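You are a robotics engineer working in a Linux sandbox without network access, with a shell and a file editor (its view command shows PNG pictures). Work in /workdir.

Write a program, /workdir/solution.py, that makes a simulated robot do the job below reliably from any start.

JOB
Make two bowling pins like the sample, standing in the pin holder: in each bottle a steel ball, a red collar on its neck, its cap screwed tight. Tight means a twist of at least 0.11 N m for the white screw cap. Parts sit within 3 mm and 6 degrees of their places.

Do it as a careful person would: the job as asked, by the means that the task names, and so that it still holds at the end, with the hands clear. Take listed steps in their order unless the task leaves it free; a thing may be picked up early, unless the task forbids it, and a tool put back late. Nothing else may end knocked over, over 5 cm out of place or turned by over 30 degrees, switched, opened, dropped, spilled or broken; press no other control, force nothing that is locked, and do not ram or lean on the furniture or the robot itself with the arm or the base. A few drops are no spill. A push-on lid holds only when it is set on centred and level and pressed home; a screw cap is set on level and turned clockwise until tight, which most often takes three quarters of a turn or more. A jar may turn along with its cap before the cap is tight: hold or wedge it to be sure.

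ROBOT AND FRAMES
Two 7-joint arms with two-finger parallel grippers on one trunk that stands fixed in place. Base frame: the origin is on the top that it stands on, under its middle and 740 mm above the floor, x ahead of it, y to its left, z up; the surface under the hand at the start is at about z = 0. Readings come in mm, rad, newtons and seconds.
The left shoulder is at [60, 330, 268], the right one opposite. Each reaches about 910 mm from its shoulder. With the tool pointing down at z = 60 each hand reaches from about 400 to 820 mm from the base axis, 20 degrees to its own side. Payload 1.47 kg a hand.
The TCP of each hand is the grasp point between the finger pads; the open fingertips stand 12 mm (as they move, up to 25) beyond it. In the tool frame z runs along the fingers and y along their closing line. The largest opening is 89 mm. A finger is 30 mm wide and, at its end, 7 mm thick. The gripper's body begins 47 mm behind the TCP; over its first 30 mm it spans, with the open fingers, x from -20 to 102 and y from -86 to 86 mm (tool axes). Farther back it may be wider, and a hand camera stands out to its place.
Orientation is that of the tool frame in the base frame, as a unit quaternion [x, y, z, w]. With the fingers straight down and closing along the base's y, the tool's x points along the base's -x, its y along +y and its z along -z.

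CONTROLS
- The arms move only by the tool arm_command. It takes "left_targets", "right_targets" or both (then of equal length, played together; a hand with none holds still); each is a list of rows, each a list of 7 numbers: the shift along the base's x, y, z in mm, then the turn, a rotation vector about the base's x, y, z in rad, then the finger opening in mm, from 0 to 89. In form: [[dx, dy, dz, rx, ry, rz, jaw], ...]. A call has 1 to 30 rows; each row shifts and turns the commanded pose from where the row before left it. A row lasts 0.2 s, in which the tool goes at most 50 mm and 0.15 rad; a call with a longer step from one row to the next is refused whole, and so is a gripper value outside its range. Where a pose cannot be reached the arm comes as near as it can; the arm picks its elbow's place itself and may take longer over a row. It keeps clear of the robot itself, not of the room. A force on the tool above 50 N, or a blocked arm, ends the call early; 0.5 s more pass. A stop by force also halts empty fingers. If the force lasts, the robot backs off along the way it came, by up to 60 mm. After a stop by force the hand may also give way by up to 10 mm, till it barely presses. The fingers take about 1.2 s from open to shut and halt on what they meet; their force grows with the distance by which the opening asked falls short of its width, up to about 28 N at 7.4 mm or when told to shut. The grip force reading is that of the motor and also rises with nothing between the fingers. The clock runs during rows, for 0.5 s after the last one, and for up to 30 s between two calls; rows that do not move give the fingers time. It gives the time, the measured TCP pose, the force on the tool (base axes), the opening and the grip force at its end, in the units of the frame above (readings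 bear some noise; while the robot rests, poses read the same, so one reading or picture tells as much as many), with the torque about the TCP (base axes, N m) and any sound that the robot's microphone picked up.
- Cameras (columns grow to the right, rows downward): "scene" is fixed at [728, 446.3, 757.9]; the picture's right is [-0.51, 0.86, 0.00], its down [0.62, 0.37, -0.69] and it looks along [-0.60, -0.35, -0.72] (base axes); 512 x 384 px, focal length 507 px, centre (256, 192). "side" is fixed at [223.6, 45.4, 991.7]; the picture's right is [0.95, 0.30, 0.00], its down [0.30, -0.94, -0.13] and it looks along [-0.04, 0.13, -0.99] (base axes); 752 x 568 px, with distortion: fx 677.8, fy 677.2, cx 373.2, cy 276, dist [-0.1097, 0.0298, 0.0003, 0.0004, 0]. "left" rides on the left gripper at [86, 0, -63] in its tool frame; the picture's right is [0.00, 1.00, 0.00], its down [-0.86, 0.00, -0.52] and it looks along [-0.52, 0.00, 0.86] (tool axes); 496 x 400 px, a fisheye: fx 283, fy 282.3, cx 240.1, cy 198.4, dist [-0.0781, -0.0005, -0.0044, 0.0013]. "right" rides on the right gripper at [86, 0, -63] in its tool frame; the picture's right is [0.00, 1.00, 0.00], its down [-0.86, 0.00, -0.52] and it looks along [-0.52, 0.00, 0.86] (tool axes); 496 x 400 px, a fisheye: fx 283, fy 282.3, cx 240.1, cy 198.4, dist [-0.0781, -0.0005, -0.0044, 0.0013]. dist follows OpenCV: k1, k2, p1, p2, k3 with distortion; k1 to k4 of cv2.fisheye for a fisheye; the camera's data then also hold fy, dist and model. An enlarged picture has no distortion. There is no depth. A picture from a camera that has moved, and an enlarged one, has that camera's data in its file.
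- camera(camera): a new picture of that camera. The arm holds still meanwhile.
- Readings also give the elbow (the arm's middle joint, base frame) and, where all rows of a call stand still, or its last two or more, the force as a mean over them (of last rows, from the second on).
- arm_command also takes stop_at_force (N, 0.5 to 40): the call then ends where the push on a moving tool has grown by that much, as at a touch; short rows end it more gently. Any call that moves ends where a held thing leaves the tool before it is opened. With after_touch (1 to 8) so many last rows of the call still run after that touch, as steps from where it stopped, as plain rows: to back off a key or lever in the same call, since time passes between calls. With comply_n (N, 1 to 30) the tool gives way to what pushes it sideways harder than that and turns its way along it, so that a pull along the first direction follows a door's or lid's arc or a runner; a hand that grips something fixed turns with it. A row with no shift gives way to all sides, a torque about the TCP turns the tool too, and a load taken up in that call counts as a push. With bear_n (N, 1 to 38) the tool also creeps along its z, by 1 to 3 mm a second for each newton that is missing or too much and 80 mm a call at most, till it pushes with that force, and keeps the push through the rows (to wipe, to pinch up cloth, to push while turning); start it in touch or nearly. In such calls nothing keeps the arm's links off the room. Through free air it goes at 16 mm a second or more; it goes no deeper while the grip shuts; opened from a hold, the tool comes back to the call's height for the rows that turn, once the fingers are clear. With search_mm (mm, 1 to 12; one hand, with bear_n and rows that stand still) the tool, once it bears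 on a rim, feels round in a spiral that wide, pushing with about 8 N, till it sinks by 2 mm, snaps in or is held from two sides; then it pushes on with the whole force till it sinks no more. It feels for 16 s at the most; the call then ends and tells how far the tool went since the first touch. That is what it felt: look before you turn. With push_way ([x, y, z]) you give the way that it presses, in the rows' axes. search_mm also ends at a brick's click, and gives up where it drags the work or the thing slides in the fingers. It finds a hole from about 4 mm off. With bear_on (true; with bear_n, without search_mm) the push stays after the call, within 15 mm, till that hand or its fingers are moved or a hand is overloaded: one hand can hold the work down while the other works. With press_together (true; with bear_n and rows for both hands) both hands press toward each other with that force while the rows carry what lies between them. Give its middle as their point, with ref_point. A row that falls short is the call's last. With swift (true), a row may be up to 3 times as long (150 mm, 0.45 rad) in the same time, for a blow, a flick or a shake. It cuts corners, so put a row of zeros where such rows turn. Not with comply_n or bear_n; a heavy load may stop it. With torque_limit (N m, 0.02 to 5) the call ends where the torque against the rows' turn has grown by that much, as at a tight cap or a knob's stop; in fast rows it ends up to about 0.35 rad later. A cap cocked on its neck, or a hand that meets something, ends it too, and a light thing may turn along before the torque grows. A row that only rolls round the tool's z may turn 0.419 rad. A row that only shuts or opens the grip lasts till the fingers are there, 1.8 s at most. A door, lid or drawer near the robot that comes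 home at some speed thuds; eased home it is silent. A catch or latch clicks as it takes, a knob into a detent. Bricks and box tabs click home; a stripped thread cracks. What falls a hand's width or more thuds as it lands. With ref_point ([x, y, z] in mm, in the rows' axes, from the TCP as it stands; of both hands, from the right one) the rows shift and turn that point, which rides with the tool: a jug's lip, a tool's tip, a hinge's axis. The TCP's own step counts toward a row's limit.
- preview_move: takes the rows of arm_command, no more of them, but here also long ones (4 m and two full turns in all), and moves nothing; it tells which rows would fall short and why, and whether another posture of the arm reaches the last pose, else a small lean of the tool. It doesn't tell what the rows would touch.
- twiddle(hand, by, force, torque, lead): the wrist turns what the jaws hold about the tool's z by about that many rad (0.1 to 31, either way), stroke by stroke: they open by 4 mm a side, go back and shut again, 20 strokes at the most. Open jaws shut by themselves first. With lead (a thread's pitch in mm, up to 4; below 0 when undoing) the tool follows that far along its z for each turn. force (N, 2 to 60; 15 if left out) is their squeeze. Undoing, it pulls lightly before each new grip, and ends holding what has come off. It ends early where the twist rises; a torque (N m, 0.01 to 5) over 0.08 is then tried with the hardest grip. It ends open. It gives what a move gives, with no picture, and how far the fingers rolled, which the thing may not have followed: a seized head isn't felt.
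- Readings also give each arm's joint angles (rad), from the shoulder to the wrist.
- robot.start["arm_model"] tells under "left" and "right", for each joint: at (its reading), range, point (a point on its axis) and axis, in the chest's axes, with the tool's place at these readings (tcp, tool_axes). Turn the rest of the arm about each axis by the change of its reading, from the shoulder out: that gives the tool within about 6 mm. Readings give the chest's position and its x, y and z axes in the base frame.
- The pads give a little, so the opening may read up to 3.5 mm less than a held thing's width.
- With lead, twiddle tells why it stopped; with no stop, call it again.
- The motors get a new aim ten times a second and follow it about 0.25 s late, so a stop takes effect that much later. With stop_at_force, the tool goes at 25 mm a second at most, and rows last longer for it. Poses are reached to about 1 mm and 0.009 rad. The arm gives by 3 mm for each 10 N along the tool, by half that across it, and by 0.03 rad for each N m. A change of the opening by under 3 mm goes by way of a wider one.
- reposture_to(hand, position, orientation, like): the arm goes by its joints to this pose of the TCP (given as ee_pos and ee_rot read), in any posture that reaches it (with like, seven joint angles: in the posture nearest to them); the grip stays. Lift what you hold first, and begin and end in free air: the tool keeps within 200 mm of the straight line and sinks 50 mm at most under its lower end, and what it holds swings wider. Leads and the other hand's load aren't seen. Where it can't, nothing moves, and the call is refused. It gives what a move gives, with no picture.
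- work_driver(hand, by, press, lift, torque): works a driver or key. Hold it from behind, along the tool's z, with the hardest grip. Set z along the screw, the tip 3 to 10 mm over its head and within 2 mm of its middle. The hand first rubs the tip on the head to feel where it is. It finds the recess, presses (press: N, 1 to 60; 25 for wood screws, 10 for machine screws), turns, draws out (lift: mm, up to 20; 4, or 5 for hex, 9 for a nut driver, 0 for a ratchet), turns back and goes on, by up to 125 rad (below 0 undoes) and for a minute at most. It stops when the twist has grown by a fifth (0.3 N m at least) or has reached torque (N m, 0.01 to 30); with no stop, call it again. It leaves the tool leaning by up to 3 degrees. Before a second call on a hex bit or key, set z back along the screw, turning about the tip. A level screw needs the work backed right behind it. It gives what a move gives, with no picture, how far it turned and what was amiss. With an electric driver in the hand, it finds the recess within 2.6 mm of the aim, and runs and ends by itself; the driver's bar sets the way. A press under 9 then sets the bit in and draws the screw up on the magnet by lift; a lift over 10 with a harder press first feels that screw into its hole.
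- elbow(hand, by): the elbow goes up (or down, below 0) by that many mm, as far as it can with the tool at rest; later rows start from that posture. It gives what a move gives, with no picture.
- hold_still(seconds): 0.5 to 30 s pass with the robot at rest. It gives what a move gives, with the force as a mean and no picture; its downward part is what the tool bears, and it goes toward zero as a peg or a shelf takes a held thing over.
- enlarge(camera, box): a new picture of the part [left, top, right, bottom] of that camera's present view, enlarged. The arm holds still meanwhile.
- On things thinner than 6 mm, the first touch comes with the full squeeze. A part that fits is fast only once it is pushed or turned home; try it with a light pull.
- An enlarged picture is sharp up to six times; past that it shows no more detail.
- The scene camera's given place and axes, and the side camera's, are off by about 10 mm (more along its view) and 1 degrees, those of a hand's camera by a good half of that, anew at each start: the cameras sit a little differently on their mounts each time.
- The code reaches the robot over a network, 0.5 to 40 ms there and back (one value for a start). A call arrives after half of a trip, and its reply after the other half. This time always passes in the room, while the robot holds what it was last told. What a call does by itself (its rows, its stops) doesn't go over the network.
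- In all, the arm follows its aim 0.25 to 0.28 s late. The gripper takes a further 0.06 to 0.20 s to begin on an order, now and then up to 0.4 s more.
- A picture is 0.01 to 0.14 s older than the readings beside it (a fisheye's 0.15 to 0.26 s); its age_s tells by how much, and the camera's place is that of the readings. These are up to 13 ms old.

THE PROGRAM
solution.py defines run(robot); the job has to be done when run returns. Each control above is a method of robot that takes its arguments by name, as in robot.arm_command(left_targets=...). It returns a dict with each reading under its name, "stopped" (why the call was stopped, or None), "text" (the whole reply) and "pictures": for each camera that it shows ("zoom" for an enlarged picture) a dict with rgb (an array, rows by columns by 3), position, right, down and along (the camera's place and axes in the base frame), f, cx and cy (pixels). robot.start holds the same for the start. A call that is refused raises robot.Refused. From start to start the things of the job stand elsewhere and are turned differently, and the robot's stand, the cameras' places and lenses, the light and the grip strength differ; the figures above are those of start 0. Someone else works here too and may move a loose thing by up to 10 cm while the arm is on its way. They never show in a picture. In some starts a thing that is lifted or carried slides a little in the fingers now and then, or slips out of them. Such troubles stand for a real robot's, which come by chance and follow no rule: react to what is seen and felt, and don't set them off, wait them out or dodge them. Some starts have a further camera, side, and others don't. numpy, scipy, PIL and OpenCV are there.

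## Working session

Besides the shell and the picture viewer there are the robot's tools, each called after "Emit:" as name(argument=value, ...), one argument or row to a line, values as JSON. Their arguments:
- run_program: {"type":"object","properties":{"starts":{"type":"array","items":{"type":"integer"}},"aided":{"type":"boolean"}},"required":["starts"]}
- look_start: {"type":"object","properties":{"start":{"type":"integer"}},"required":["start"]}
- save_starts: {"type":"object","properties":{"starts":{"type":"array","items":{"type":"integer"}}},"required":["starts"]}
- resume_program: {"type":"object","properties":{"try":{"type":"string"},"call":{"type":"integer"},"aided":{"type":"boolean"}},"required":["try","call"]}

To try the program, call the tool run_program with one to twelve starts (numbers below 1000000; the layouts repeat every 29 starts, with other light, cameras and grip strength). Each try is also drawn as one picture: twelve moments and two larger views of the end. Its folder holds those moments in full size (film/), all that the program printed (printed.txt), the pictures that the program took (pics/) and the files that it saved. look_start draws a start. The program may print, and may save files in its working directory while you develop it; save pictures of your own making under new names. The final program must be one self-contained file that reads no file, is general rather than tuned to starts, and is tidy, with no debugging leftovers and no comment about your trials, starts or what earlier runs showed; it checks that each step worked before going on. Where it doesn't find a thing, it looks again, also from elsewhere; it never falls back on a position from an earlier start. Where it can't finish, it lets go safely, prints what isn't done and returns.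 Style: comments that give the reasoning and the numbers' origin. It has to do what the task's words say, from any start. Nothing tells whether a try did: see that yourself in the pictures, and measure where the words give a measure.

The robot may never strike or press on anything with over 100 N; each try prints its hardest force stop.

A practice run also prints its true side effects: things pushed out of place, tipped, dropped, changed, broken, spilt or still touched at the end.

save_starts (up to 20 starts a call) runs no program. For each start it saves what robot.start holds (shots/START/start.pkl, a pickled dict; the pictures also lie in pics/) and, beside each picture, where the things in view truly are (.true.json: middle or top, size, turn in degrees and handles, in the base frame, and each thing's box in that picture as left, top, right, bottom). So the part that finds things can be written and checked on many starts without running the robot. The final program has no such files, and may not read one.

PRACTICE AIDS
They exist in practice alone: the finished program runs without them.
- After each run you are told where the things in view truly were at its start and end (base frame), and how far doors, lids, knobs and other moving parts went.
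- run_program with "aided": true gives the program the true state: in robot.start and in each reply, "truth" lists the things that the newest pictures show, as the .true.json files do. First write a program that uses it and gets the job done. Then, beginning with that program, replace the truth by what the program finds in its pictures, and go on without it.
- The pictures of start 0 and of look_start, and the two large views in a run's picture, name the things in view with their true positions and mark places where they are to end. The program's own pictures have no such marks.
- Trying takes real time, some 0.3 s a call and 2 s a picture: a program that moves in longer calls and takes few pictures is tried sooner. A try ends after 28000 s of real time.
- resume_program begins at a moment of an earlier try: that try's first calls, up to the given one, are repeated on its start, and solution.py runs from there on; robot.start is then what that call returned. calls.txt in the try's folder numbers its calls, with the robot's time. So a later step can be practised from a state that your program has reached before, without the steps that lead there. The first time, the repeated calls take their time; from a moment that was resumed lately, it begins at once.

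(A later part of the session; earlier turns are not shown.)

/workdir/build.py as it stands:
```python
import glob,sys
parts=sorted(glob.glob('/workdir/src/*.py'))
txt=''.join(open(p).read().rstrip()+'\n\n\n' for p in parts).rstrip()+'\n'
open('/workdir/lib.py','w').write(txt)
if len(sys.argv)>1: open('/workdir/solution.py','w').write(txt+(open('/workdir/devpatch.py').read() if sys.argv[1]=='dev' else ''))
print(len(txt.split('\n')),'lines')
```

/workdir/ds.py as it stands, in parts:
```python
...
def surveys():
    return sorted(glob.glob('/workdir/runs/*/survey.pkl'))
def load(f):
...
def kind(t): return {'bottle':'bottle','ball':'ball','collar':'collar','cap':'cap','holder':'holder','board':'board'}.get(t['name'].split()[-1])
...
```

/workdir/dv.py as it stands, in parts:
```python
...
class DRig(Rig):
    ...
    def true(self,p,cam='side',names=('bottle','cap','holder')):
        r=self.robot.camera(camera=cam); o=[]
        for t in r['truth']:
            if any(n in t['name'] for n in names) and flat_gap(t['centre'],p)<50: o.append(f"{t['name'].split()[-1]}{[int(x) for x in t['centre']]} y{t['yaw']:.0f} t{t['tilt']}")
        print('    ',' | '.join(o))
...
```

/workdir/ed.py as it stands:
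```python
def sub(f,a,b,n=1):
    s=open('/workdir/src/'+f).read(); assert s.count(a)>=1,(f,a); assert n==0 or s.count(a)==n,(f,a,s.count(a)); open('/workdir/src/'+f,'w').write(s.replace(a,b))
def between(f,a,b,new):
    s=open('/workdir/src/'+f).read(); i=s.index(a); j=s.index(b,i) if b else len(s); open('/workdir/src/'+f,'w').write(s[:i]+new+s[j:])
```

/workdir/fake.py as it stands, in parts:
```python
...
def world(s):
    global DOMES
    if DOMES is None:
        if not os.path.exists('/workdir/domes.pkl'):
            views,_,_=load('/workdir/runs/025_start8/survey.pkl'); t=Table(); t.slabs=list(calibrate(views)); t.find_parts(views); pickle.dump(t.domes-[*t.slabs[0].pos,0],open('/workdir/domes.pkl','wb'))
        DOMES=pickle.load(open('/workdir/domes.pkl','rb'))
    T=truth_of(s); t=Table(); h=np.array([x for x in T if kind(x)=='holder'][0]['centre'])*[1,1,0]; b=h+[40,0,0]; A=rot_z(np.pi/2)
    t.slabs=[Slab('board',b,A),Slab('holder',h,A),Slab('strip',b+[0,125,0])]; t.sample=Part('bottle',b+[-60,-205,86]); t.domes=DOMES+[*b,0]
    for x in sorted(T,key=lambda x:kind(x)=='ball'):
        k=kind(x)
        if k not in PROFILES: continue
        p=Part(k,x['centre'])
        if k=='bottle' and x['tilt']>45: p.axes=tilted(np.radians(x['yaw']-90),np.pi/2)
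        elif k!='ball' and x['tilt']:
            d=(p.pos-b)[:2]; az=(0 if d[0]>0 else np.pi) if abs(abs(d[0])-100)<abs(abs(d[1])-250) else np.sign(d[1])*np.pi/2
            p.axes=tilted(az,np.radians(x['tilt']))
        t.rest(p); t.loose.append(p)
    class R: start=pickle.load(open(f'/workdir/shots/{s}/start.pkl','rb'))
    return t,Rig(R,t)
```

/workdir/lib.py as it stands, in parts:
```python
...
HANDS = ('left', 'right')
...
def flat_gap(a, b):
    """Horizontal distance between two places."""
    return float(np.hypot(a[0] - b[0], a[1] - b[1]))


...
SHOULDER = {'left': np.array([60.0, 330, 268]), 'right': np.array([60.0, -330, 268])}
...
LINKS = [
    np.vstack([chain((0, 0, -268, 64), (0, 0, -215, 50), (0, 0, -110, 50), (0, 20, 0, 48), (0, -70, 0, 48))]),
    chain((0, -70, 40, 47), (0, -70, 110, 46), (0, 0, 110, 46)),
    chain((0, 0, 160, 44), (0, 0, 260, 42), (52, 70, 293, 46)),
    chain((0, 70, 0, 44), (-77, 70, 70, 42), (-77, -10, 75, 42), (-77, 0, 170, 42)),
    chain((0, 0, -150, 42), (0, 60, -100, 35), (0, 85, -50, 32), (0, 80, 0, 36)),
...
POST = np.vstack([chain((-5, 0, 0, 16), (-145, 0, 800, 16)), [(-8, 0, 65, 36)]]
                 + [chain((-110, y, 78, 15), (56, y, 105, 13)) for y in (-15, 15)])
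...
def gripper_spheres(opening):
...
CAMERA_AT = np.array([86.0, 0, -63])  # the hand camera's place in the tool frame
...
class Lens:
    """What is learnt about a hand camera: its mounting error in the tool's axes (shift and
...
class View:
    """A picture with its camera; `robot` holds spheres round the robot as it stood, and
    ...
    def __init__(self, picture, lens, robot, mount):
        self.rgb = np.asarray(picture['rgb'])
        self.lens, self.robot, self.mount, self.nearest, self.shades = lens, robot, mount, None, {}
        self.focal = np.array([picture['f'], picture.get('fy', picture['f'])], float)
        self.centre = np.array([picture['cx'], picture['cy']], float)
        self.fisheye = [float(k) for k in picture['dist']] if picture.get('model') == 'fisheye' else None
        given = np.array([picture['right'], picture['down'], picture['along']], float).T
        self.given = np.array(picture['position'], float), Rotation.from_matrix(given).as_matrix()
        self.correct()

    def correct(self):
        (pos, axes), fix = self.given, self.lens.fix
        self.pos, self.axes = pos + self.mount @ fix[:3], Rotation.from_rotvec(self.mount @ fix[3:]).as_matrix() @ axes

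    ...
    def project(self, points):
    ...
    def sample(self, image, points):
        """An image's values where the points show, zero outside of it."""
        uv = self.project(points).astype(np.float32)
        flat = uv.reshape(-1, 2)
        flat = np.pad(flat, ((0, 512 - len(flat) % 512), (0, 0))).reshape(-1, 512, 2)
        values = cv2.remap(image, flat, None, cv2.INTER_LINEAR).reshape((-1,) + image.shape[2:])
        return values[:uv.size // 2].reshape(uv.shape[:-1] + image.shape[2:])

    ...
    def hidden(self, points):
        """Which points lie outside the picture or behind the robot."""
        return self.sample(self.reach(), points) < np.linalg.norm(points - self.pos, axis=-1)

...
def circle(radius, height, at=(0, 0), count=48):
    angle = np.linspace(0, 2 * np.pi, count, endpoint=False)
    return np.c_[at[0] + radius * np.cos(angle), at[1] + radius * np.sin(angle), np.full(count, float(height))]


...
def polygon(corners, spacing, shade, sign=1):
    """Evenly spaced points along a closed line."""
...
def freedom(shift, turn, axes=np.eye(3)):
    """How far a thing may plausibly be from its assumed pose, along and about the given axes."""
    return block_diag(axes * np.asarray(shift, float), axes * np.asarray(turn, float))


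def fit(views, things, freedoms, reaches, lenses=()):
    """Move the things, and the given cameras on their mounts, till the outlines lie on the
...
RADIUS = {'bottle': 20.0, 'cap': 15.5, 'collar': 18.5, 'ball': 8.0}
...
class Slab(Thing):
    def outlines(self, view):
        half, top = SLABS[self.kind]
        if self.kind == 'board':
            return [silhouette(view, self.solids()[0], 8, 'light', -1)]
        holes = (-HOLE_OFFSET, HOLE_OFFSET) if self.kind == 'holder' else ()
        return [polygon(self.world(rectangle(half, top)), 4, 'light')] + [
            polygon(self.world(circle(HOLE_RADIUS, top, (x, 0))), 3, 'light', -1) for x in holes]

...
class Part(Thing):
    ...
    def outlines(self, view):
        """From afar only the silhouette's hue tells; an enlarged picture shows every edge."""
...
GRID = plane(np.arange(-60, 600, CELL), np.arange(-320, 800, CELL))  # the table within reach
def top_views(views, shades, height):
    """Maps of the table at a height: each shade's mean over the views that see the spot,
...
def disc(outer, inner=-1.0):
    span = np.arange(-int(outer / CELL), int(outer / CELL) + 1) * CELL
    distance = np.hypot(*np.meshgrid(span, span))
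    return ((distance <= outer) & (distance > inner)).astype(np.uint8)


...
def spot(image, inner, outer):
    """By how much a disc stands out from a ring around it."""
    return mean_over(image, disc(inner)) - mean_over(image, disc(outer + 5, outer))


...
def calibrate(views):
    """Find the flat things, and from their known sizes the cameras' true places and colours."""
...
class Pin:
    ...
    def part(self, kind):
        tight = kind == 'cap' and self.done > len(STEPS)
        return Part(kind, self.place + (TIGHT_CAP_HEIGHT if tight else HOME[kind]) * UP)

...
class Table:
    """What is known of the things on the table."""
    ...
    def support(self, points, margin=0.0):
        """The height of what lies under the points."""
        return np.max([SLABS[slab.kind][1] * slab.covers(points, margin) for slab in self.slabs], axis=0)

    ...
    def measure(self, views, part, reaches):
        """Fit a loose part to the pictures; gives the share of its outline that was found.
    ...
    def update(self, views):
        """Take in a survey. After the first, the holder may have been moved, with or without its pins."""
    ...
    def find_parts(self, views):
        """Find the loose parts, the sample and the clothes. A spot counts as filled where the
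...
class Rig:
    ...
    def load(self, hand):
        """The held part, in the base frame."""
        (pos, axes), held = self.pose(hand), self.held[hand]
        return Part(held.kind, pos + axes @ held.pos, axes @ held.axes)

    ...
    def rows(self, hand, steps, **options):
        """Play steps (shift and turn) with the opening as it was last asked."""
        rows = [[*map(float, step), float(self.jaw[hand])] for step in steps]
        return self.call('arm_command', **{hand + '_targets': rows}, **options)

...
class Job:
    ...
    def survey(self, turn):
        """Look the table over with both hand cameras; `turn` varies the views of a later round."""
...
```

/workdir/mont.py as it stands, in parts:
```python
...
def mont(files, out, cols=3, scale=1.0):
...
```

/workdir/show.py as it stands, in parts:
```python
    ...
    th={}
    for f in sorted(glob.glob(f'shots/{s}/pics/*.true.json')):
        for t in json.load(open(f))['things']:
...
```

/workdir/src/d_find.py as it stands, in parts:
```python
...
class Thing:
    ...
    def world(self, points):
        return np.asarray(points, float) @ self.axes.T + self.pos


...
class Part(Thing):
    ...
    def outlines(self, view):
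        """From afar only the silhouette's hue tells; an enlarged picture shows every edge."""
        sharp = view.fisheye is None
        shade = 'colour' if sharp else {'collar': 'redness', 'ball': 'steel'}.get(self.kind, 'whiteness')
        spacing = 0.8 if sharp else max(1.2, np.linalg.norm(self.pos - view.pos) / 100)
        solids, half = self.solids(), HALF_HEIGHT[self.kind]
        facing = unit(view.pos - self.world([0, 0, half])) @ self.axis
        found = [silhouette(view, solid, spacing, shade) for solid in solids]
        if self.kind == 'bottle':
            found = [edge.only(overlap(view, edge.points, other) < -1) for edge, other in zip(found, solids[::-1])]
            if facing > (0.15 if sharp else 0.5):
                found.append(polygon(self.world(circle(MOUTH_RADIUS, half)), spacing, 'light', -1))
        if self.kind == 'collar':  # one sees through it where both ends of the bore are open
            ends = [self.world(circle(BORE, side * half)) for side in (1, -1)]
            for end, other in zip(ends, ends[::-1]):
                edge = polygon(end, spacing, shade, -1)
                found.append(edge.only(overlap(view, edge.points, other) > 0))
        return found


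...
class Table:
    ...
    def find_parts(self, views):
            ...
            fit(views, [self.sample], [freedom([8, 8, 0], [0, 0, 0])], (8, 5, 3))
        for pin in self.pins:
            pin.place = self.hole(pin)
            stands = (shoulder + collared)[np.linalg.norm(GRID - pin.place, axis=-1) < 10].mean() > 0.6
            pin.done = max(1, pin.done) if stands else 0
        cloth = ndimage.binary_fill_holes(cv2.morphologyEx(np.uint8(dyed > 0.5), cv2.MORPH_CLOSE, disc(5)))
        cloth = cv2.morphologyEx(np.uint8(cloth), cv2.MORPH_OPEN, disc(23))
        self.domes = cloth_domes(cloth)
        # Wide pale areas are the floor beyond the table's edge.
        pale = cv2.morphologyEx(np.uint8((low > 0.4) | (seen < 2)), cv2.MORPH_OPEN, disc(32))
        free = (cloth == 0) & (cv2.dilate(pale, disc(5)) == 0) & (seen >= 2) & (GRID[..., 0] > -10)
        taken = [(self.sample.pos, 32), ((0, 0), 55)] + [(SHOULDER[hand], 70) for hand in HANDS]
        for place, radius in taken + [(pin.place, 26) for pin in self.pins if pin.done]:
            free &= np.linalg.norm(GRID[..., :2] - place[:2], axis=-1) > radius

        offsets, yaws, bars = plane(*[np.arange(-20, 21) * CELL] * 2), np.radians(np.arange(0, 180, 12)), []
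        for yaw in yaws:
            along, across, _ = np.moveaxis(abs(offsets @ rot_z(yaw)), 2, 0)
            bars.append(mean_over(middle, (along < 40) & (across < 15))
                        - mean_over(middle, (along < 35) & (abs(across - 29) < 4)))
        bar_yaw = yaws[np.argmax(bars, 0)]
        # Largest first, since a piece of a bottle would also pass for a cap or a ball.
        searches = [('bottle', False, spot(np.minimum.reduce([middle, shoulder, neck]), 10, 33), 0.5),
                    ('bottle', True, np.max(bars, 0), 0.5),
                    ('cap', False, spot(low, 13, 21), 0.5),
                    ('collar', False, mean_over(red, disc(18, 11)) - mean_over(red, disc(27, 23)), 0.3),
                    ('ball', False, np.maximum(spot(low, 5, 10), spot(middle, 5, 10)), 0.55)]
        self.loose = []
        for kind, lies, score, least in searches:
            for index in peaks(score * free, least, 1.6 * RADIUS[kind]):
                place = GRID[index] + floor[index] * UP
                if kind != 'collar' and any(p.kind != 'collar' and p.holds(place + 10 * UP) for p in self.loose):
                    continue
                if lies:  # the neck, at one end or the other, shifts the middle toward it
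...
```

```bash
cd /workdir; cat > pv.py <<'EOF'
# views from a run's pics folder (robot mask: own gripper, post, columns)
import json
from ds import *; import mont
CAM=Rotation.from_matrix(np.array([[0,1,0],[-0.8567,0,-0.5157],[-0.5157,0,0.8567]]).T).as_matrix()
def picview(path,lens):
    d=json.load(open(path.replace('.png','.json'))); d['rgb']=cv2.imread(path)[...,::-1].copy()
    ax=Rotation.from_matrix(np.array([d['right'],d['down'],d['along']]).T).as_matrix()@CAM.T
    pos=np.array(d['position'])-ax@CAMERA_AT; g=gripper_spheres(89)
    cols=[np.c_[LINKS[0][:9,:3]*[1,0,1]+SHOULDER[h],LINKS[0][:9,3]] for h in HANDS]
    return View(d,lens,np.vstack([POST,np.c_[g[:,:3]@ax.T+pos,g[:,3]]]+cols),ax)
def surveyviews(run,k=0,lens=None):
    lens=lens or {h:Lens() for h in HANDS}
    fs=[f for f in sorted(glob.glob(f'/workdir/runs/{run}/pics/*.png')) if re.search(r'_(left|right)\.png',f) and '/000' not in f]
    return [picview(f,lens['left' if 'left' in f else 'right']) for f in fs[k:k+8]],lens
EOF
cat > t28.py <<'EOF'
from pv import *
import lib
views,lens=surveyviews('037_start45')
T=Table(); T.update(views)
print([(p.kind,p.pos.round().tolist()) for p in T.loose], T.sample.pos)
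floor=T.support(GRID)
(low,red,dyed),seen=top_views(views,['white','red','dyed'],floor+8)
middle,neck=(top_views(views,['white'],z)[0][0] for z in (floor+19,100.0))
sh=top_views(views,['white'],65.)[0][0]
pale=cv2.morphologyEx(np.uint8((low>0.4)|(seen<2)),cv2.MORPH_OPEN,disc(32))
sc=spot(np.minimum.reduce([middle,sh,neck]),10,33)
i=np.unravel_index(np.linalg.norm(GRID-[466,263,0],axis=-1).argmin(),seen.shape); print(sc[i],seen[i],pale[i],cv2.dilate(pale,disc(5))[i],middle[i],sh[i],neck[i])
ims=[np.dstack([np.uint8(np.clip(a,0,1)*255)]*3) for a in (low,seen/8,pale*1.,middle,neck,sc)]
mont.mont(ims,'v/m.png',3)
mont.mont([np.ascontiguousarray(v.rgb[...,::-1]) for v in views],'v/m2.png',4)
EOF
python3 t28.py
```

```text
[('bottle', [403.0, 86.0, 62.0]), ('cap', [302.0, 68.0, 16.0]), ('cap', [407.0, 382.0, 16.0]), ('collar', [203.0, 331.0, 10.0]), ('collar', [376.0, 206.0, 11.0]), ('ball', [407.0, 296.0, 14.0]), ('ball', [455.0, 146.0, 8.0])] [249.26   5.33  86.  ]
0.42399186 6.0 0 0 0.7421632 1.0 1.0
```

View /workdir/v/m.png

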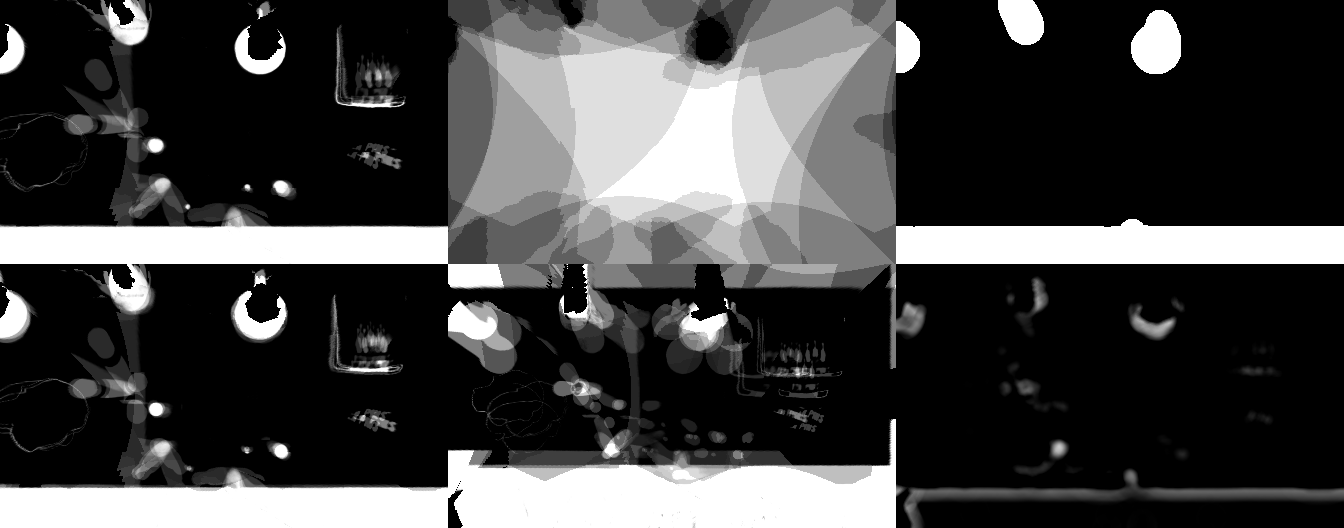

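View /workdir/v/m2.png

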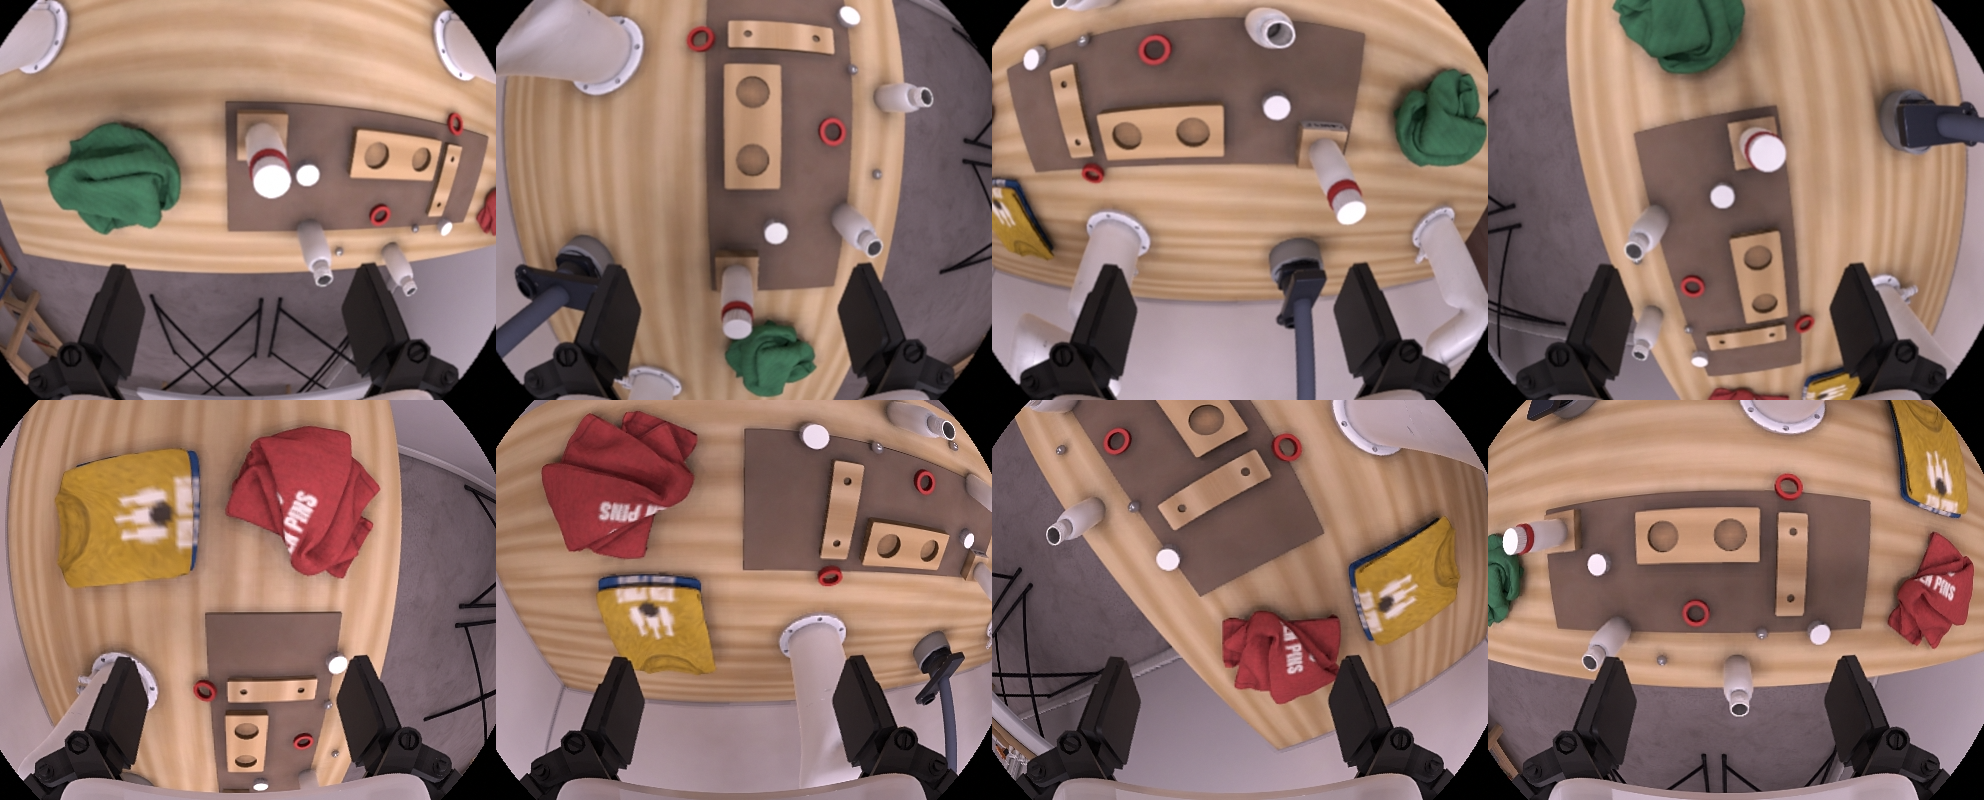

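```bash
cd /workdir; ls shots | tr '\n' ' '; ls shots/16 shots/16/pics; python3 -c "
import json,glob
for f in glob.glob('/workdir/shots/16/pics/*scene.true.json'):
    d=json.load(open(f)); print(type(d)); print(d if isinstance(d,dict) else d[:3])
" | cut -c1-900; for r in runs/*; do n=$(ls $r/pics 2>/dev/null| grep -E '_(left|right).png' | grep -v ^000 | wc -l); echo -n "${r#runs/}:$n "; done
```

```text
0 1 10 11 12 13 14 15 16 17 18 19 2 20 21 22 23 24 25 26 27 28 29 3 30 31 32 33 37 4 5 58 6 60 66 7 8 9 shots/16:
pics
start.pkl

shots/16/pics:
000_left.json
000_left.png
000_left.true.json
000_right.json
000_right.png
000_right.true.json
000_scene.json
000_scene.png
000_scene.true.json
000_side.json
000_side.png
000_side.true.json
<class 'dict'>
{'time_s': 0.0, 'things': [{'name': 'empty white bottle', 'centre': [404.0, 86.0, 62.0], 'size': [40.0, 38.0, 112.0], 'yaw': 154.0, 'tilt': 0, 'foot_top_z': [6.0, 118.0], 'box': [144, 237, 173, 296]}, {'name': 'steel ball', 'centre': [408.0, 297.0, 14.0], 'size': [16.0, 16.0, 16.0], 'yaw': -27.0, 'tilt': 0, 'foot_top_z': [6.0, 22.0], 'box': [272, 317, 282, 328]}, {'name': 'red collar', 'centre': [377.0, 206.0, 11.0], 'size': [37.0, 35.0, 10.0], 'yaw': 5.0, 'tilt': 0, 'foot_top_z': [6.0, 16.0], 'box': [221, 282, 243, 304]}, {'name': 'empty white bottle', 'centre': [466.0, 263.0, 56.0], 'size': [40.0, 38.0, 112.0], 'yaw': 118.0, 'tilt': 0, 'foot_top_z': [0.0, 112.0], 'box': [229, 301, 257, 363]}, {'name': 'steel ball', 'centre': [455.0, 149.0, 8.0], 'size': [16.0, 16.0, 16.0], 'yaw': -122.0, 'tilt': 0, 'foot_top_z': [0.0, 16.0], 'box': [176, 316, 186, 326]}, {'name': 'red collar', 'centre'
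003_start0:2 004_start0:16 005_start0:0 006_start16:8 007_start3:8 008_start25:14 009_start25:0 010_start25:17 011_start25:9 012_start25:14 013_start25:13 014_start25:16 015_start25:17 016_start25:17 017_start25:4 018_start12:8 018_start17:8 019_start25:0 020_start25:0 021_start25:0 022_start25:4 023_start2:8 023_start20:8 023_start3:8 024_start25:6 025_start1:15 025_start10:15 025_start11:13 025_start14:15 025_start15:13 025_start21:14 025_start22:16 025_start24:14 025_start27:13 025_start28:13 025_start6:13 025_start8:14 026_start0:123 026_start12:86 026_start3:117 026_start8:120 027_start8:0 028_start8:0 029_start0:43 029_start12:41 029_start3:40 029_start8:36 030_start0:32 030_start12:42 030_start3:41 030_start8:27 031_start1:49 031_start11:54 031_start2:54 031_start20:40 031_start4:49 031_start5:40 031_start6:54 031_start7:48 032_start6:0 033_start6:0 034_start6:0 035_start6:0 036_start10:16 036_start11:25 036_start13:16 036_start14:16 036_start2:16 036_start4:16 036_start6:33 036_start9:25 037_start44:16 037_start45:44 037_start46:16 037_start47:16 
```

```bash
cd /workdir; cat > sv.py <<'EOF'
# all first surveys, calibrated and cached
from pv import *
import vz
def layout_truth(L):
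    T={}
    for s in glob.glob('/workdir/shots/*'):
        if int(s.split('/')[-1])%29==L:
            for f in glob.glob(s+'/pics/*.true.json'):
                for t in json.load(open(f))['things']:
                    if kind(t) in RADIUS: T[(kind(t),)+tuple(np.round(np.array(t['centre'])/8))]=t
    out=[]
    for t in T.values():
        if not any(kind(o)==kind(t) and np.linalg.norm(np.subtract(o['centre'],t['centre']))<9 for o in out): out.append(t)
    return out
def rawviews(run):
    p='/workdir/runs/'+run
    if os.path.exists(p+'/survey.pkl'): v,_,l=load(p+'/survey.pkl'); return v[:8],l
    if os.path.exists(p+'/views/008.pkl'):
        lens={h:Lens() for h in HANDS}; ds=[pickle.load(open(p+'/views/%03d.pkl'%n,'rb')) for n in range(1,9)]
        return [View(d['pic'],lens[d['hand']],d['robot'],d['tool'][1]) for d in ds if d['pic'].get('model')=='fisheye'],lens
    return surveyviews(run)
def allsurveys(pat=''):
    cf='/workdir/svc.pkl'; C=pickle.load(open(cf,'rb')) if os.path.exists(cf) else {}; seen=set()
    for p in sorted(glob.glob('/workdir/runs/*'),reverse=True):
        run=p.split('/')[-1]; n=int(run.split('start')[1])
        if int(run[:3])<6 or n in seen or len(glob.glob(p+'/pics/0[012]*_right.png'))<5 or not re.search(pat,run): continue
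        views,lens=rawviews(run)
        if len(views)<7: continue
        seen.add(n)
        if run not in C:
            try: sl=calibrate(views)
            except Setback as e: print(run,e); continue
            C[run]=[(s.kind,s.pos,s.axes) for s in sl],{h:(l.fix,l.wood) for h,l in lens.items()}; pickle.dump(C,open(cf,'wb'))
        for h in HANDS: lens[h].fix,lens[h].wood=C[run][1][h]
        for v in views: v.correct(); v.nearest,v.shades=None,{}
        T=Table(); T.slabs=[Slab(*s) for s in C[run][0]]
        yield run,views,T,layout_truth(n%29)
EOF
cat > t29.py <<'EOF'
from sv import *
import lib
log=[]
pk=lib.peaks
def peaks2(score,least,apart,most=6):
    r=pk(score,least*float(os.environ.get('LOW',1)),apart,most)
    for i in r: log.append(['peak',GRID[i],float(score[i]),least])
    return r
lib.peaks=peaks2
ms=Table.measure
def m2(self,views,part,reaches):
    at=part.pos.copy(); s=ms(self,views,part,reaches); log.append(['fit',at,s,part]); return s
Table.measure=m2
for run,views,T,truth in allsurveys(sys.argv[1] if len(sys.argv)>1 else ''):
    log.clear(); T.find_parts(views); out=[]
    def sc(e): 
        c=[p for p in log[:log.index(e)] if p[0]=='peak']
        return min(c[::-1],key=lambda p:round(flat_gap(p[1],e[1]),1) if e[3].tilt<0.8 else round(abs(flat_gap(p[1],e[1])-8),1))[2]
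    log[:]=[tuple(e) for e in log]
    fits=[(i,e) for i,e in enumerate(log) if e[0]=='fit']
    for i,e in fits:
        p=e[3]; c=[q for q in log[:i] if q[0]=='peak'][::-1]
        s=min(c,key=lambda q:round(abs(flat_gap(q[1],e[1])-(8 if p.tilt>0.8 else 0)),1))[2]
        true=any(kind(t)==p.kind and np.linalg.norm(p.pos-t['centre'])<7 for t in truth); kept=p in T.loose
        tag='' if true and kept else 'FALSE ' if kept else 'lost ' if true else 'no '
        if tag in('FALSE ',) or (true and kept and (s<{'ball':0.8,'collar':0.45}.get(p.kind,0.62) or (p.kind!='ball' and e[2]<0.65))) or (tag=='no ' and (e[2]>0.45 if p.kind!='ball' else s>0.62)):
            out.append('%s%s%s %s %.2f/%.2f'%(tag,p.kind,'_' if p.tilt>0.8 else '',p.pos.round().astype(int).tolist(),s,e[2]))
    for t in truth:
        if not any(kind(t)==p.kind and np.linalg.norm(p.pos-t['centre'])<7 for p in T.loose): out.append('MISSED %s %s'%(kind(t),t['centre']))
    print(run,len(truth),len(T.loose),'; '.join(out),flush=True)
EOF
time python3 t29.py
```

```text
037_start47 8 8 cap [449, 101, 10] 0.87/0.56
037_start46 8 8 
037_start45 8 7 ball [455, 146, 8] 0.74/0.36; MISSED bottle [466.0, 263.0, 56.0]
037_start44 8 8 
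036_start9 8 8 bottle [416, 217, 56] 0.58/0.77
036_start6 8 8 
036_start4 8 8 
036_start2 8 8 no bottle_ [449, 146, 20] 0.91/0.51
036_start14 8 8 
036_start13 8 8 
036_start11 8 8 no ball [148, 619, 8] 0.63/0.33
036_start10 8 8 
031_start7 8 7 MISSED cap [448.0, -10.0, 10.0]
031_start5 8 8 cap [452, 199, 10] 0.90/0.63
031_start20 8 8 no bottle_ [400, 33, 20] 0.77/0.50
031_start1 8 8 
030_start8 8 8 no bottle_ [442, 93, 20] 0.87/0.49; ball [146, 165, 8] 0.77/0.37
030_start3 8 8 
030_start12 8 8 
030_start0 8 8 
025_start28 8 8 
025_start27 8 8 
025_start24 8 8 
025_start22 8 8 
025_start21 8 8 no bottle_ [457, 22, 20] 0.98/0.54
025_start15 8 8 
018_start17 8 8 
010_start25 8 5 FALSE bottle [132, -56, 56] 0.74/0.98; no bottle_ [136, -98, 20] 0.95/0.46; FALSE cap [142, 70, 16] 1.00/0.96; FALSE cap [250, 268, 16] 0.89/0.95; no cap [206, -121, 16] 0.54/0.45; FALSE collar [107, 219, 5] 0.97/0.92; FALSE collar [341, 87, 11] 0.49/0.57; MISSED bottle [399.0, -32.0, 56.0]; MISSED ball [377.0, 277.0, 8.0]; MISSED collar [113.0, 230.0, 5.0]; MISSED bottle [136.0, -44.0, 56.0]; MISSED ball [395.0, 76.0, 8.0]; MISSED collar [344.0, 99.0, 11.0]; MISSED cap [256.0, 278.0, 16.0]; MISSED cap [149.0, 85.0, 13.0]
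006_start16 8 9 FALSE cap [412, 390, 17] 0.77/1.00; FALSE cap [452, 103, 10] 0.69/0.86; FALSE cap [252, 5, 16] 0.58/0.57; no collar [355, 548, 5] 0.40/0.46; MISSED bottle [404.0, 86.0, 62.0]; MISSED cap [408.0, 382.0, 16.0]
real	2m56.693s
user	3m5.977s
sys	0m2.998s
```

```bash
cd /workdir; cat > t30.py <<'EOF'
from sv import *
ims=[]
for pat,kind_,at in (('031_start7','cap',(448,-10,9.5)),('037_start47','cap',(449,102,9.5)),('037_start45','bottle',(466,263,56))):
  for run,views,T,truth in allsurveys(pat):
    p=Part(kind_,at); print(run,T.measure(views,p,(4,3,2)),p.pos,p.tilt)
    for v in views:
        c=v.project(p.pos); r=30 if kind_=='cap' else 50
        if v.hidden(np.array([p.pos])).all(): ims.append(np.zeros((200,200,3),np.uint8)); continue
        q=Part(kind_,p.pos); print('  ',fit([v],[q],[freedom([0,0,0],[0,0,0])],(2,)),end='')
        im=cv2.getRectSubPix(np.ascontiguousarray(v.rgb[...,::-1]),(2*r,2*r),tuple(map(float,c))); im=cv2.resize(im,(200,200),interpolation=cv2.INTER_CUBIC)
        for o in p.outlines(v):
            for u in v.project(o.points): cv2.circle(im,tuple(int(x) for x in (u-c)*100/r+100),1,(0,255,0),-1)
        ims.append(im)
    print()
mont.mont(ims,'v/m.png',8)
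EOF
python3 t30.py
```

```text
031_start7 0.48854961832061067 [448.02  -9.43   9.5 ] 0.0
   (0.6, 30)   (0.48484848484848486, 33)   (0.125, 16)   (0.5555555555555556, 27)
037_start47 0.5615763546798029 [448.82 100.85   9.5 ] 0.0
   (0.4827586206896552, 29)   (0.5806451612903226, 31)   (0.5625, 32)   (0.5238095238095238, 21)   (0.5714285714285714, 28)   (0.5483870967741935, 31)   (0.5161290322580645, 31)
037_start45 0.8375634517766497 [465.12 262.6   56.  ] 0.0
   (0.7741935483870968, 62)   (0.7938144329896907, 97)   (0.725, 80)   (0.883495145631068, 103)   (0.8431372549019608, 102)   (0.8854166666666666, 96)
```

View /workdir/v/m.png

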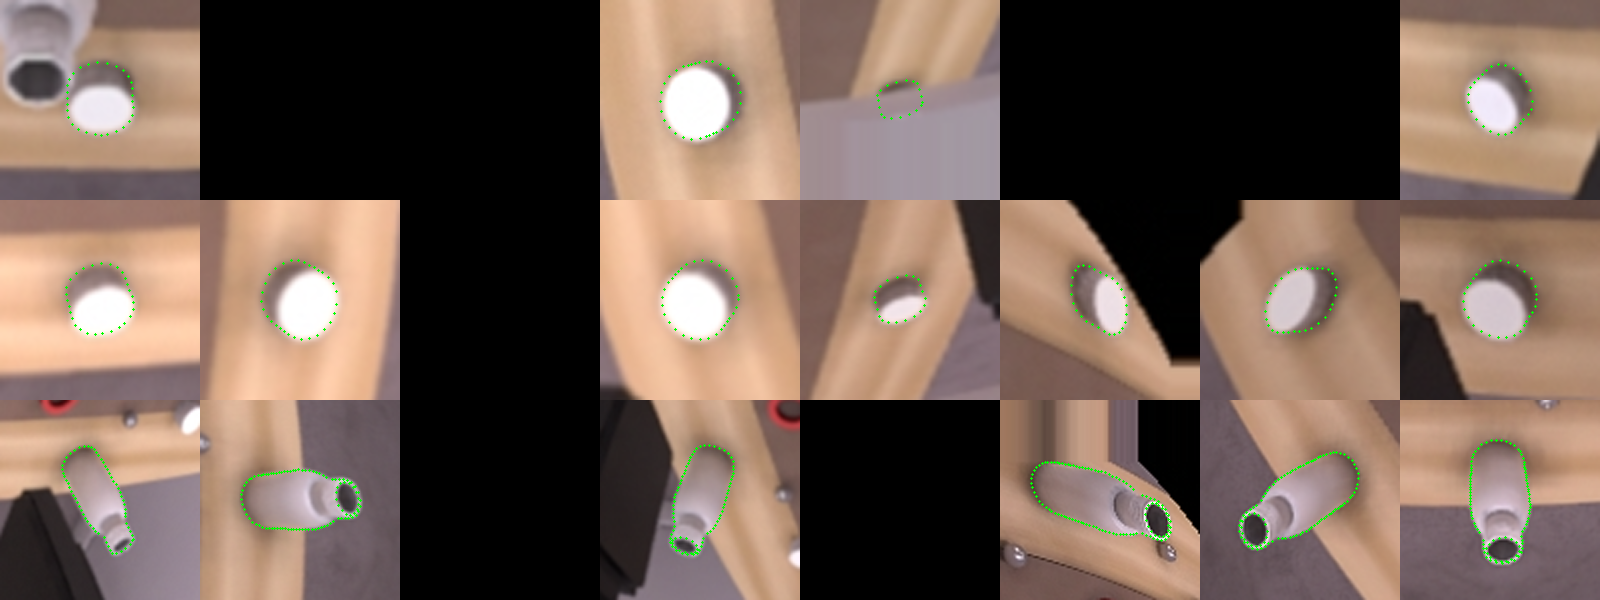

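```bash
cd /workdir; cat > /tmp/e.py <<'EOF'
from ed import *
sub('d_find.py','''        if self.kind == 'collar':  # one sees''','''        if self.kind == 'cap' and not sharp:  # its side may take on the wood's hue, but its top stays bright
            found.append(polygon(self.world(circle(RADIUS['cap'], half)), spacing, 'light'))
        if self.kind == 'collar':  # one sees''')
sub('d_find.py','''        pale = cv2.morphologyEx(np.uint8((low > 0.4) | (seen < 2)), cv2.MORPH_OPEN, disc(32))
        free = (cloth == 0) & (cv2.dilate(pale, disc(5)) == 0) & (seen >= 2) & (GRID[..., 0] > -10)
''','''        pale = cv2.dilate(cv2.morphologyEx(np.uint8((low > 0.4) | (seen < 2)), cv2.MORPH_OPEN, disc(32)), disc(5)) > 0
        free = (cloth == 0) & ~pale & (seen >= 2) & (GRID[..., 0] > -10)
        low[pale] = middle[pale] = 0
''')
EOF
PYTHONPATH=. python3 /tmp/e.py; python3 build.py; sed -i 's/if int(run\[:3\])<6 or/if int(run[:3])<18 or/' sv.py; (LOW=0.6 python3 t29.py '^03[67]' > /tmp/a.txt &  LOW=0.6 python3 t29.py '^0([12]|3[01])' > /tmp/b.txt; wait); cat /tmp/a.txt /tmp/b.txt
```

```text
1764 lines
037_start47 8 8 
037_start46 8 8 
037_start45 8 8 ball [455, 146, 8] 0.74/0.36
037_start44 8 8 
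036_start9 8 8 
036_start6 8 8 
036_start4 8 8 
036_start2 8 7 no bottle_ [449, 146, 20] 0.83/0.51; MISSED bottle [479.0, 144.0, 19.0]
036_start14 8 8 
036_start13 8 8 
036_start11 8 8 no ball [148, 619, 8] 0.63/0.33
036_start10 8 8 
031_start7 8 8 cap [447, -9, 10] 0.79/0.64
031_start6 8 8 
031_start5 8 8 
031_start4 8 8 
031_start20 8 8 no bottle_ [400, 33, 20] 0.73/0.50
031_start2 8 7 no bottle_ [449, 146, 20] 0.80/0.53; MISSED bottle [479.0, 144.0, 19.0]
031_start11 8 8 no ball [148, 619, 8] 0.63/0.32
031_start1 8 8 
030_start8 8 7 no bottle_ [442, 93, 20] 0.82/0.50; no bottle_ [482, 98, 20] 0.52/0.48; ball [146, 165, 8] 0.77/0.37; no ball [487, 116, 8] 0.64/0.08; MISSED bottle [471.0, 98.0, 19.0]
030_start3 8 8 
030_start12 8 8 
030_start0 8 8 no ball [495, -315, 8] 0.72/0.18
025_start28 8 8 
025_start27 8 8 
025_start24 8 8 
025_start22 8 8 
025_start21 8 8 no bottle_ [457, 22, 20] 0.98/0.54; no ball [498, -315, 8] 0.62/0.00
025_start15 8 8 
025_start14 8 8 
025_start10 8 8 no ball [485, -300, 8] 0.63/0.04
018_start17 8 8 
```

```bash
cd /workdir; cat > /tmp/e.py <<'EOF'
from ed import *
between('d_find.py','''        # Wide pale areas are the floor''','''        taken = [(self.sample.pos, 32)''','''        # Wide pale areas are the floor beyond the table's edges; along the front edge they fill whole rows.
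        beyond = np.median(low, axis=1) > 0.4
        low[beyond] = middle[beyond] = 0
        pale = cv2.morphologyEx(np.uint8((low > 0.4) | (seen < 2)), cv2.MORPH_OPEN, disc(32))
        free = (cloth == 0) & (cv2.dilate(pale, disc(5)) == 0) & (seen >= 2) & (GRID[..., 0] > -10) & ~beyond[:, None]
''')
EOF
cat ed.py; PYTHONPATH=. python3 /tmp/e.py; grep -n -A8 "Wide pale" src/d_find.py; python3 build.py; (LOW=0.6 python3 t29.py '^03[67]' > /tmp/a.txt &  LOW=0.6 python3 t29.py '^0([12]|3[01])' > /tmp/b.txt; wait); cat /tmp/a.txt /tmp/b.txt | grep -v '8 8 $'
```

```text
def sub(f,a,b,n=1):
    s=open('/workdir/src/'+f).read(); assert s.count(a)>=1,(f,a); assert n==0 or s.count(a)==n,(f,a,s.count(a)); open('/workdir/src/'+f,'w').write(s.replace(a,b))
def between(f,a,b,new):
    s=open('/workdir/src/'+f).read(); i=s.index(a); j=s.index(b,i) if b else len(s); open('/workdir/src/'+f,'w').write(s[:i]+new+s[j:])
327:        # Wide pale areas are the floor beyond the table's edges; along the front edge they fill whole rows.
328-        beyond = np.median(low, axis=1) > 0.4
329-        low[beyond] = middle[beyond] = 0
330-        pale = cv2.morphologyEx(np.uint8((low > 0.4) | (seen < 2)), cv2.MORPH_OPEN, disc(32))
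331-        free = (cloth == 0) & (cv2.dilate(pale, disc(5)) == 0) & (seen >= 2) & (GRID[..., 0] > -10) & ~beyond[:, None]
332-        taken = [(self.sample.pos, 32), ((0, 0), 55)] + [(SHOULDER[hand], 70) for hand in HANDS]
333-        for place, radius in taken + [(pin.place, 26) for pin in self.pins if pin.done]:
334-            free &= np.linalg.norm(GRID[..., :2] - place[:2], axis=-1) > radius
335-
1765 lines
037_start45 8 7 ball [455, 146, 8] 0.74/0.36; MISSED bottle [466.0, 263.0, 56.0]
036_start4 8 8 no ball [512, 704, 8] 0.67/0.41; no ball [502, 765, 8] 0.67/0.00; no ball [507, -258, 8] 0.65/0.29; no ball [502, 797, 8] 0.65/0.03
036_start2 8 8 no bottle_ [449, 146, 20] 0.91/0.51; no ball [499, 779, 8] 0.66/0.03; no ball [507, 701, 8] 0.66/0.43; no ball [499, 794, 8] 0.65/0.06; no ball [505, 238, 8] 0.65/0.19
036_start14 8 8 no ball [494, -267, 8] 0.67/0.13; no ball [506, -283, 8] 0.66/0.19
036_start11 8 8 no ball [148, 619, 8] 0.63/0.33
036_start10 8 8 no ball [506, 210, 8] 0.67/0.20; no ball [494, 170, 8] 0.65/0.08; no ball [496, 235, 8] 0.65/0.07; no ball [500, 187, 8] 0.64/0.12
031_start7 8 8 cap [447, -9, 10] 0.79/0.64; no ball [498, 798, 8] 0.64/0.00
031_start5 8 8 no ball [500, 235, 8] 0.65/0.00; no ball [500, 218, 8] 0.63/0.00
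031_start4 8 8 no ball [504, 703, 8] 0.66/0.05; no ball [503, 762, 8] 0.64/0.02; no ball [498, 784, 8] 0.63/0.05; no ball [502, 798, 8] 0.63/0.06
031_start20 8 8 no bottle_ [400, 33, 20] 0.77/0.50
031_start2 8 8 no bottle_ [449, 146, 20] 0.89/0.52; no ball [499, 772, 8] 0.66/0.10; no ball [508, 709, 8] 0.66/0.33; no ball [507, 240, 8] 0.65/0.28; no ball [498, 801, 8] 0.65/0.10
031_start11 8 8 no ball [148, 619, 8] 0.63/0.32
030_start8 8 8 no bottle_ [442, 93, 20] 0.87/0.49; ball [146, 165, 8] 0.77/0.37; no ball [497, -286, 8] 0.67/0.00
030_start0 8 8 no ball [498, -273, 8] 0.64/0.09; no ball [496, -247, 8] 0.64/0.22; no ball [508, 160, 8] 0.63/0.29; no ball [496, -227, 8] 0.62/0.12
025_start28 8 8 no ball [449, 569, 8] 0.63/0.15
025_start27 8 8 no ball [507, 794, 8] 0.68/0.31; no ball [507, 694, 8] 0.66/0.24; no ball [506, 676, 8] 0.63/0.36; no ball [500, 258, 8] 0.63/0.00
025_start22 8 8 no ball [510, 796, 8] 0.66/0.32; no ball [498, -249, 8] 0.66/0.26; no ball [499, -235, 8] 0.66/0.17; no ball [508, 688, 8] 0.64/0.30
025_start21 8 8 no bottle_ [457, 22, 20] 0.98/0.54; no ball [498, -315, 8] 0.64/0.00
025_start14 8 8 no ball [495, -285, 8] 0.68/0.00; no ball [495, -262, 8] 0.65/0.26; no ball [496, -249, 8] 0.63/0.29; no ball [500, 770, 8] 0.63/0.11
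025_start10 8 8 no ball [498, 239, 8] 0.67/0.10; no ball [506, 209, 8] 0.65/0.20; no ball [500, 184, 8] 0.64/0.10; no ball [507, 165, 8] 0.63/0.29
```

```bash
cd /workdir; cat > /tmp/e.py <<'EOF'
from ed import *
between('d_find.py','''        # Wide pale areas are the floor''','''        taken = [(self.sample.pos, 32)''','''        # Wide pale areas are the floor beyond the table's edge.
        pale = cv2.morphologyEx(np.uint8((low > 0.4) | (seen < 2)), cv2.MORPH_OPEN, disc(32))
        free = (cloth == 0) & (cv2.dilate(pale, disc(5)) == 0) & (seen >= 2) & (GRID[..., 0] > -10)
''')
sub('d_find.py','''        # Largest first, since''','''        upright = np.minimum.reduce([middle, shoulder, neck])
        upright -= np.median(upright, axis=1, keepdims=True)  # the floor, which fills whole rows
        # Largest first, since''')
sub('d_find.py',"spot(np.minimum.reduce([middle, shoulder, neck]), 10, 33), 0.5)","spot(upright, 10, 33), 0.35)")
sub('d_find.py',"np.max(bars, 0), 0.5)","np.max(bars, 0), 0.4)")
sub('d_find.py',"spot(low, 13, 21), 0.5)","spot(low, 13, 21), 0.35)")
sub('d_find.py',"disc(27, 23)), 0.3)","disc(27, 23)), 0.25)")
EOF
PYTHONPATH=. python3 /tmp/e.py; python3 build.py; (python3 t29.py '^03[67]' > /tmp/a.txt &  python3 t29.py '^0([12]|3[01])' > /tmp/b.txt; wait); cat /tmp/a.txt /tmp/b.txt | grep -v '8 8 $'
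```

```text
1765 lines
037_start45 8 7 ball [455, 146, 8] 0.74/0.36; MISSED bottle [466.0, 263.0, 56.0]
036_start2 8 8 no bottle_ [449, 146, 20] 0.91/0.51
036_start11 8 8 no ball [148, 619, 8] 0.63/0.33
031_start7 8 8 cap [447, -9, 10] 0.79/0.64
031_start20 8 8 no bottle_ [400, 33, 20] 0.77/0.50
031_start2 8 8 no bottle_ [449, 146, 20] 0.89/0.52
031_start11 8 8 no ball [148, 619, 8] 0.63/0.32
030_start8 8 8 no bottle_ [442, 93, 20] 0.87/0.49; ball [146, 165, 8] 0.77/0.37
025_start21 8 8 no bottle_ [457, 22, 20] 0.98/0.54
```

```bash
cd /workdir; cat > t31.py <<'EOF'
from sv import *
import lib
pk=lib.peaks
def peaks2(score,least,apart,most=6):
    r=pk(score,least,apart,most); print(least,[(GRID[i][:2].tolist(),round(float(score[i]),2)) for i in r]); return r
lib.peaks=peaks2
ms=Table.measure
def m2(self,views,part,reaches):
    at=part.pos.copy(); s=ms(self,views,part,reaches); print('   ',part.kind,at,part.pos,round(s,2)); return s
Table.measure=m2
for run,views,T,truth in allsurveys(sys.argv[1]): T.find_parts(views)
EOF
python3 t31.py 037_start45
```

```text
0.35 [([397.5, 87.5], 0.79), ([480.0, 270.0], 0.73), ([47.5, 35.0], 0.51), ([67.5, -255.0], 0.42), ([492.5, -320.0], 0.4), ([102.5, -270.0], 0.39)]
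    bottle [397.5  87.5  62. ] [403.01  86.15  62.  ] 0.9
    bottle [480. 270.  56.] [482.91 265.38  56.  ] 0.16
    bottle [47.5 35.  56. ] [44.07 37.57 56.  ] 0.06
    bottle [  67.5 -255.    56. ] [  66.6  -264.83   56.  ] 0.08
    bottle [ 492.5 -320.    56. ] [ 501.78 -322.57   56.  ] 0.16
    bottle [ 102.5 -270.    56. ] [ 107.78 -272.41   56.  ] 0.17
0.4 [([195.0, 610.0], 0.51), ([302.5, 67.5], 0.48), ([400.0, 370.0], 0.48), ([420.0, 395.0], 0.43), ([412.5, 70.0], 0.41), ([195.0, 642.5], 0.4)]
    bottle [194.16 617.96  20.  ] [196.5  619.31  20.  ] 0.22
    bottle [195.84 602.04  20.  ] [189.56 605.47  20.  ] 0.28
    bottle [301.66  75.46  26.  ] [296.12  71.1   26.  ] 0.14
    bottle [303.34  59.54  26.  ] [307.43  67.61  26.  ] 0.09
    bottle [404.   376.93  26.  ] [408.17 372.84  37.32] 0.12
    bottle [396.   363.07  26.  ] [398.41 363.91  32.81] 0.09
    bottle [425.35 400.95  20.  ] [420.69 398.29  26.  ] 0.1
    bottle [414.65 389.05  20.  ] [420.47 393.68  23.97] 0.14
    bottle [195.84 650.46  20.  ] [191.87 653.99  20.  ] 0.18
    bottle [194.16 634.54  20.  ] [194.26 634.09  20.  ] 0.19
0.35 [([302.5, 67.5], 0.85), ([407.5, 382.5], 0.79), ([397.5, 87.5], 0.55), ([195.0, 647.5], 0.49), ([197.5, 610.0], 0.39), ([197.5, 575.0], 0.38)]
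    cap [302.5  67.5  15.5] [302.32  68.39  15.5 ] 0.82
    cap [407.5 382.5  15.5] [407.29 381.68  15.5 ] 0.87
    cap [195.  647.5   9.5] [190.   647.98   9.5 ] 0.39
    cap [197.5 610.    9.5] [190.48 614.29   9.5 ] 0.36
    cap [197.5 575.    9.5] [189.86 576.82   9.5 ] 0.3
0.25 [([205.0, 330.0], 0.92), ([375.0, 207.5], 0.92)]
    collar [205. 330.   5.] [203.36 330.86  10.22] 0.97
    collar [375.  207.5  11. ] [376.26 205.92  11.  ] 0.96
0.55 [([405.0, 297.5], 0.83), ([455.0, 147.5], 0.74), ([202.5, 560.0], 0.61), ([205.0, 592.5], 0.57), ([200.0, 647.5], 0.57), ([202.5, 607.5], 0.57)]
    ball [405.  297.5  14. ] [406.68 296.31  14.  ] 0.45
    ball [455.  147.5   8. ] [454.5  146.26   8.  ] 0.36
    ball [202.5 560.    8. ] [203.52 559.46   8.  ] 0.2
    ball [205.  592.5   8. ] [206.   588.83   8.  ] 0.26
    ball [200.  647.5   8. ] [198.57 646.35   8.  ] 0.38
    ball [202.5 607.5   8. ] [198.89 609.61   8.  ] 0.32
```

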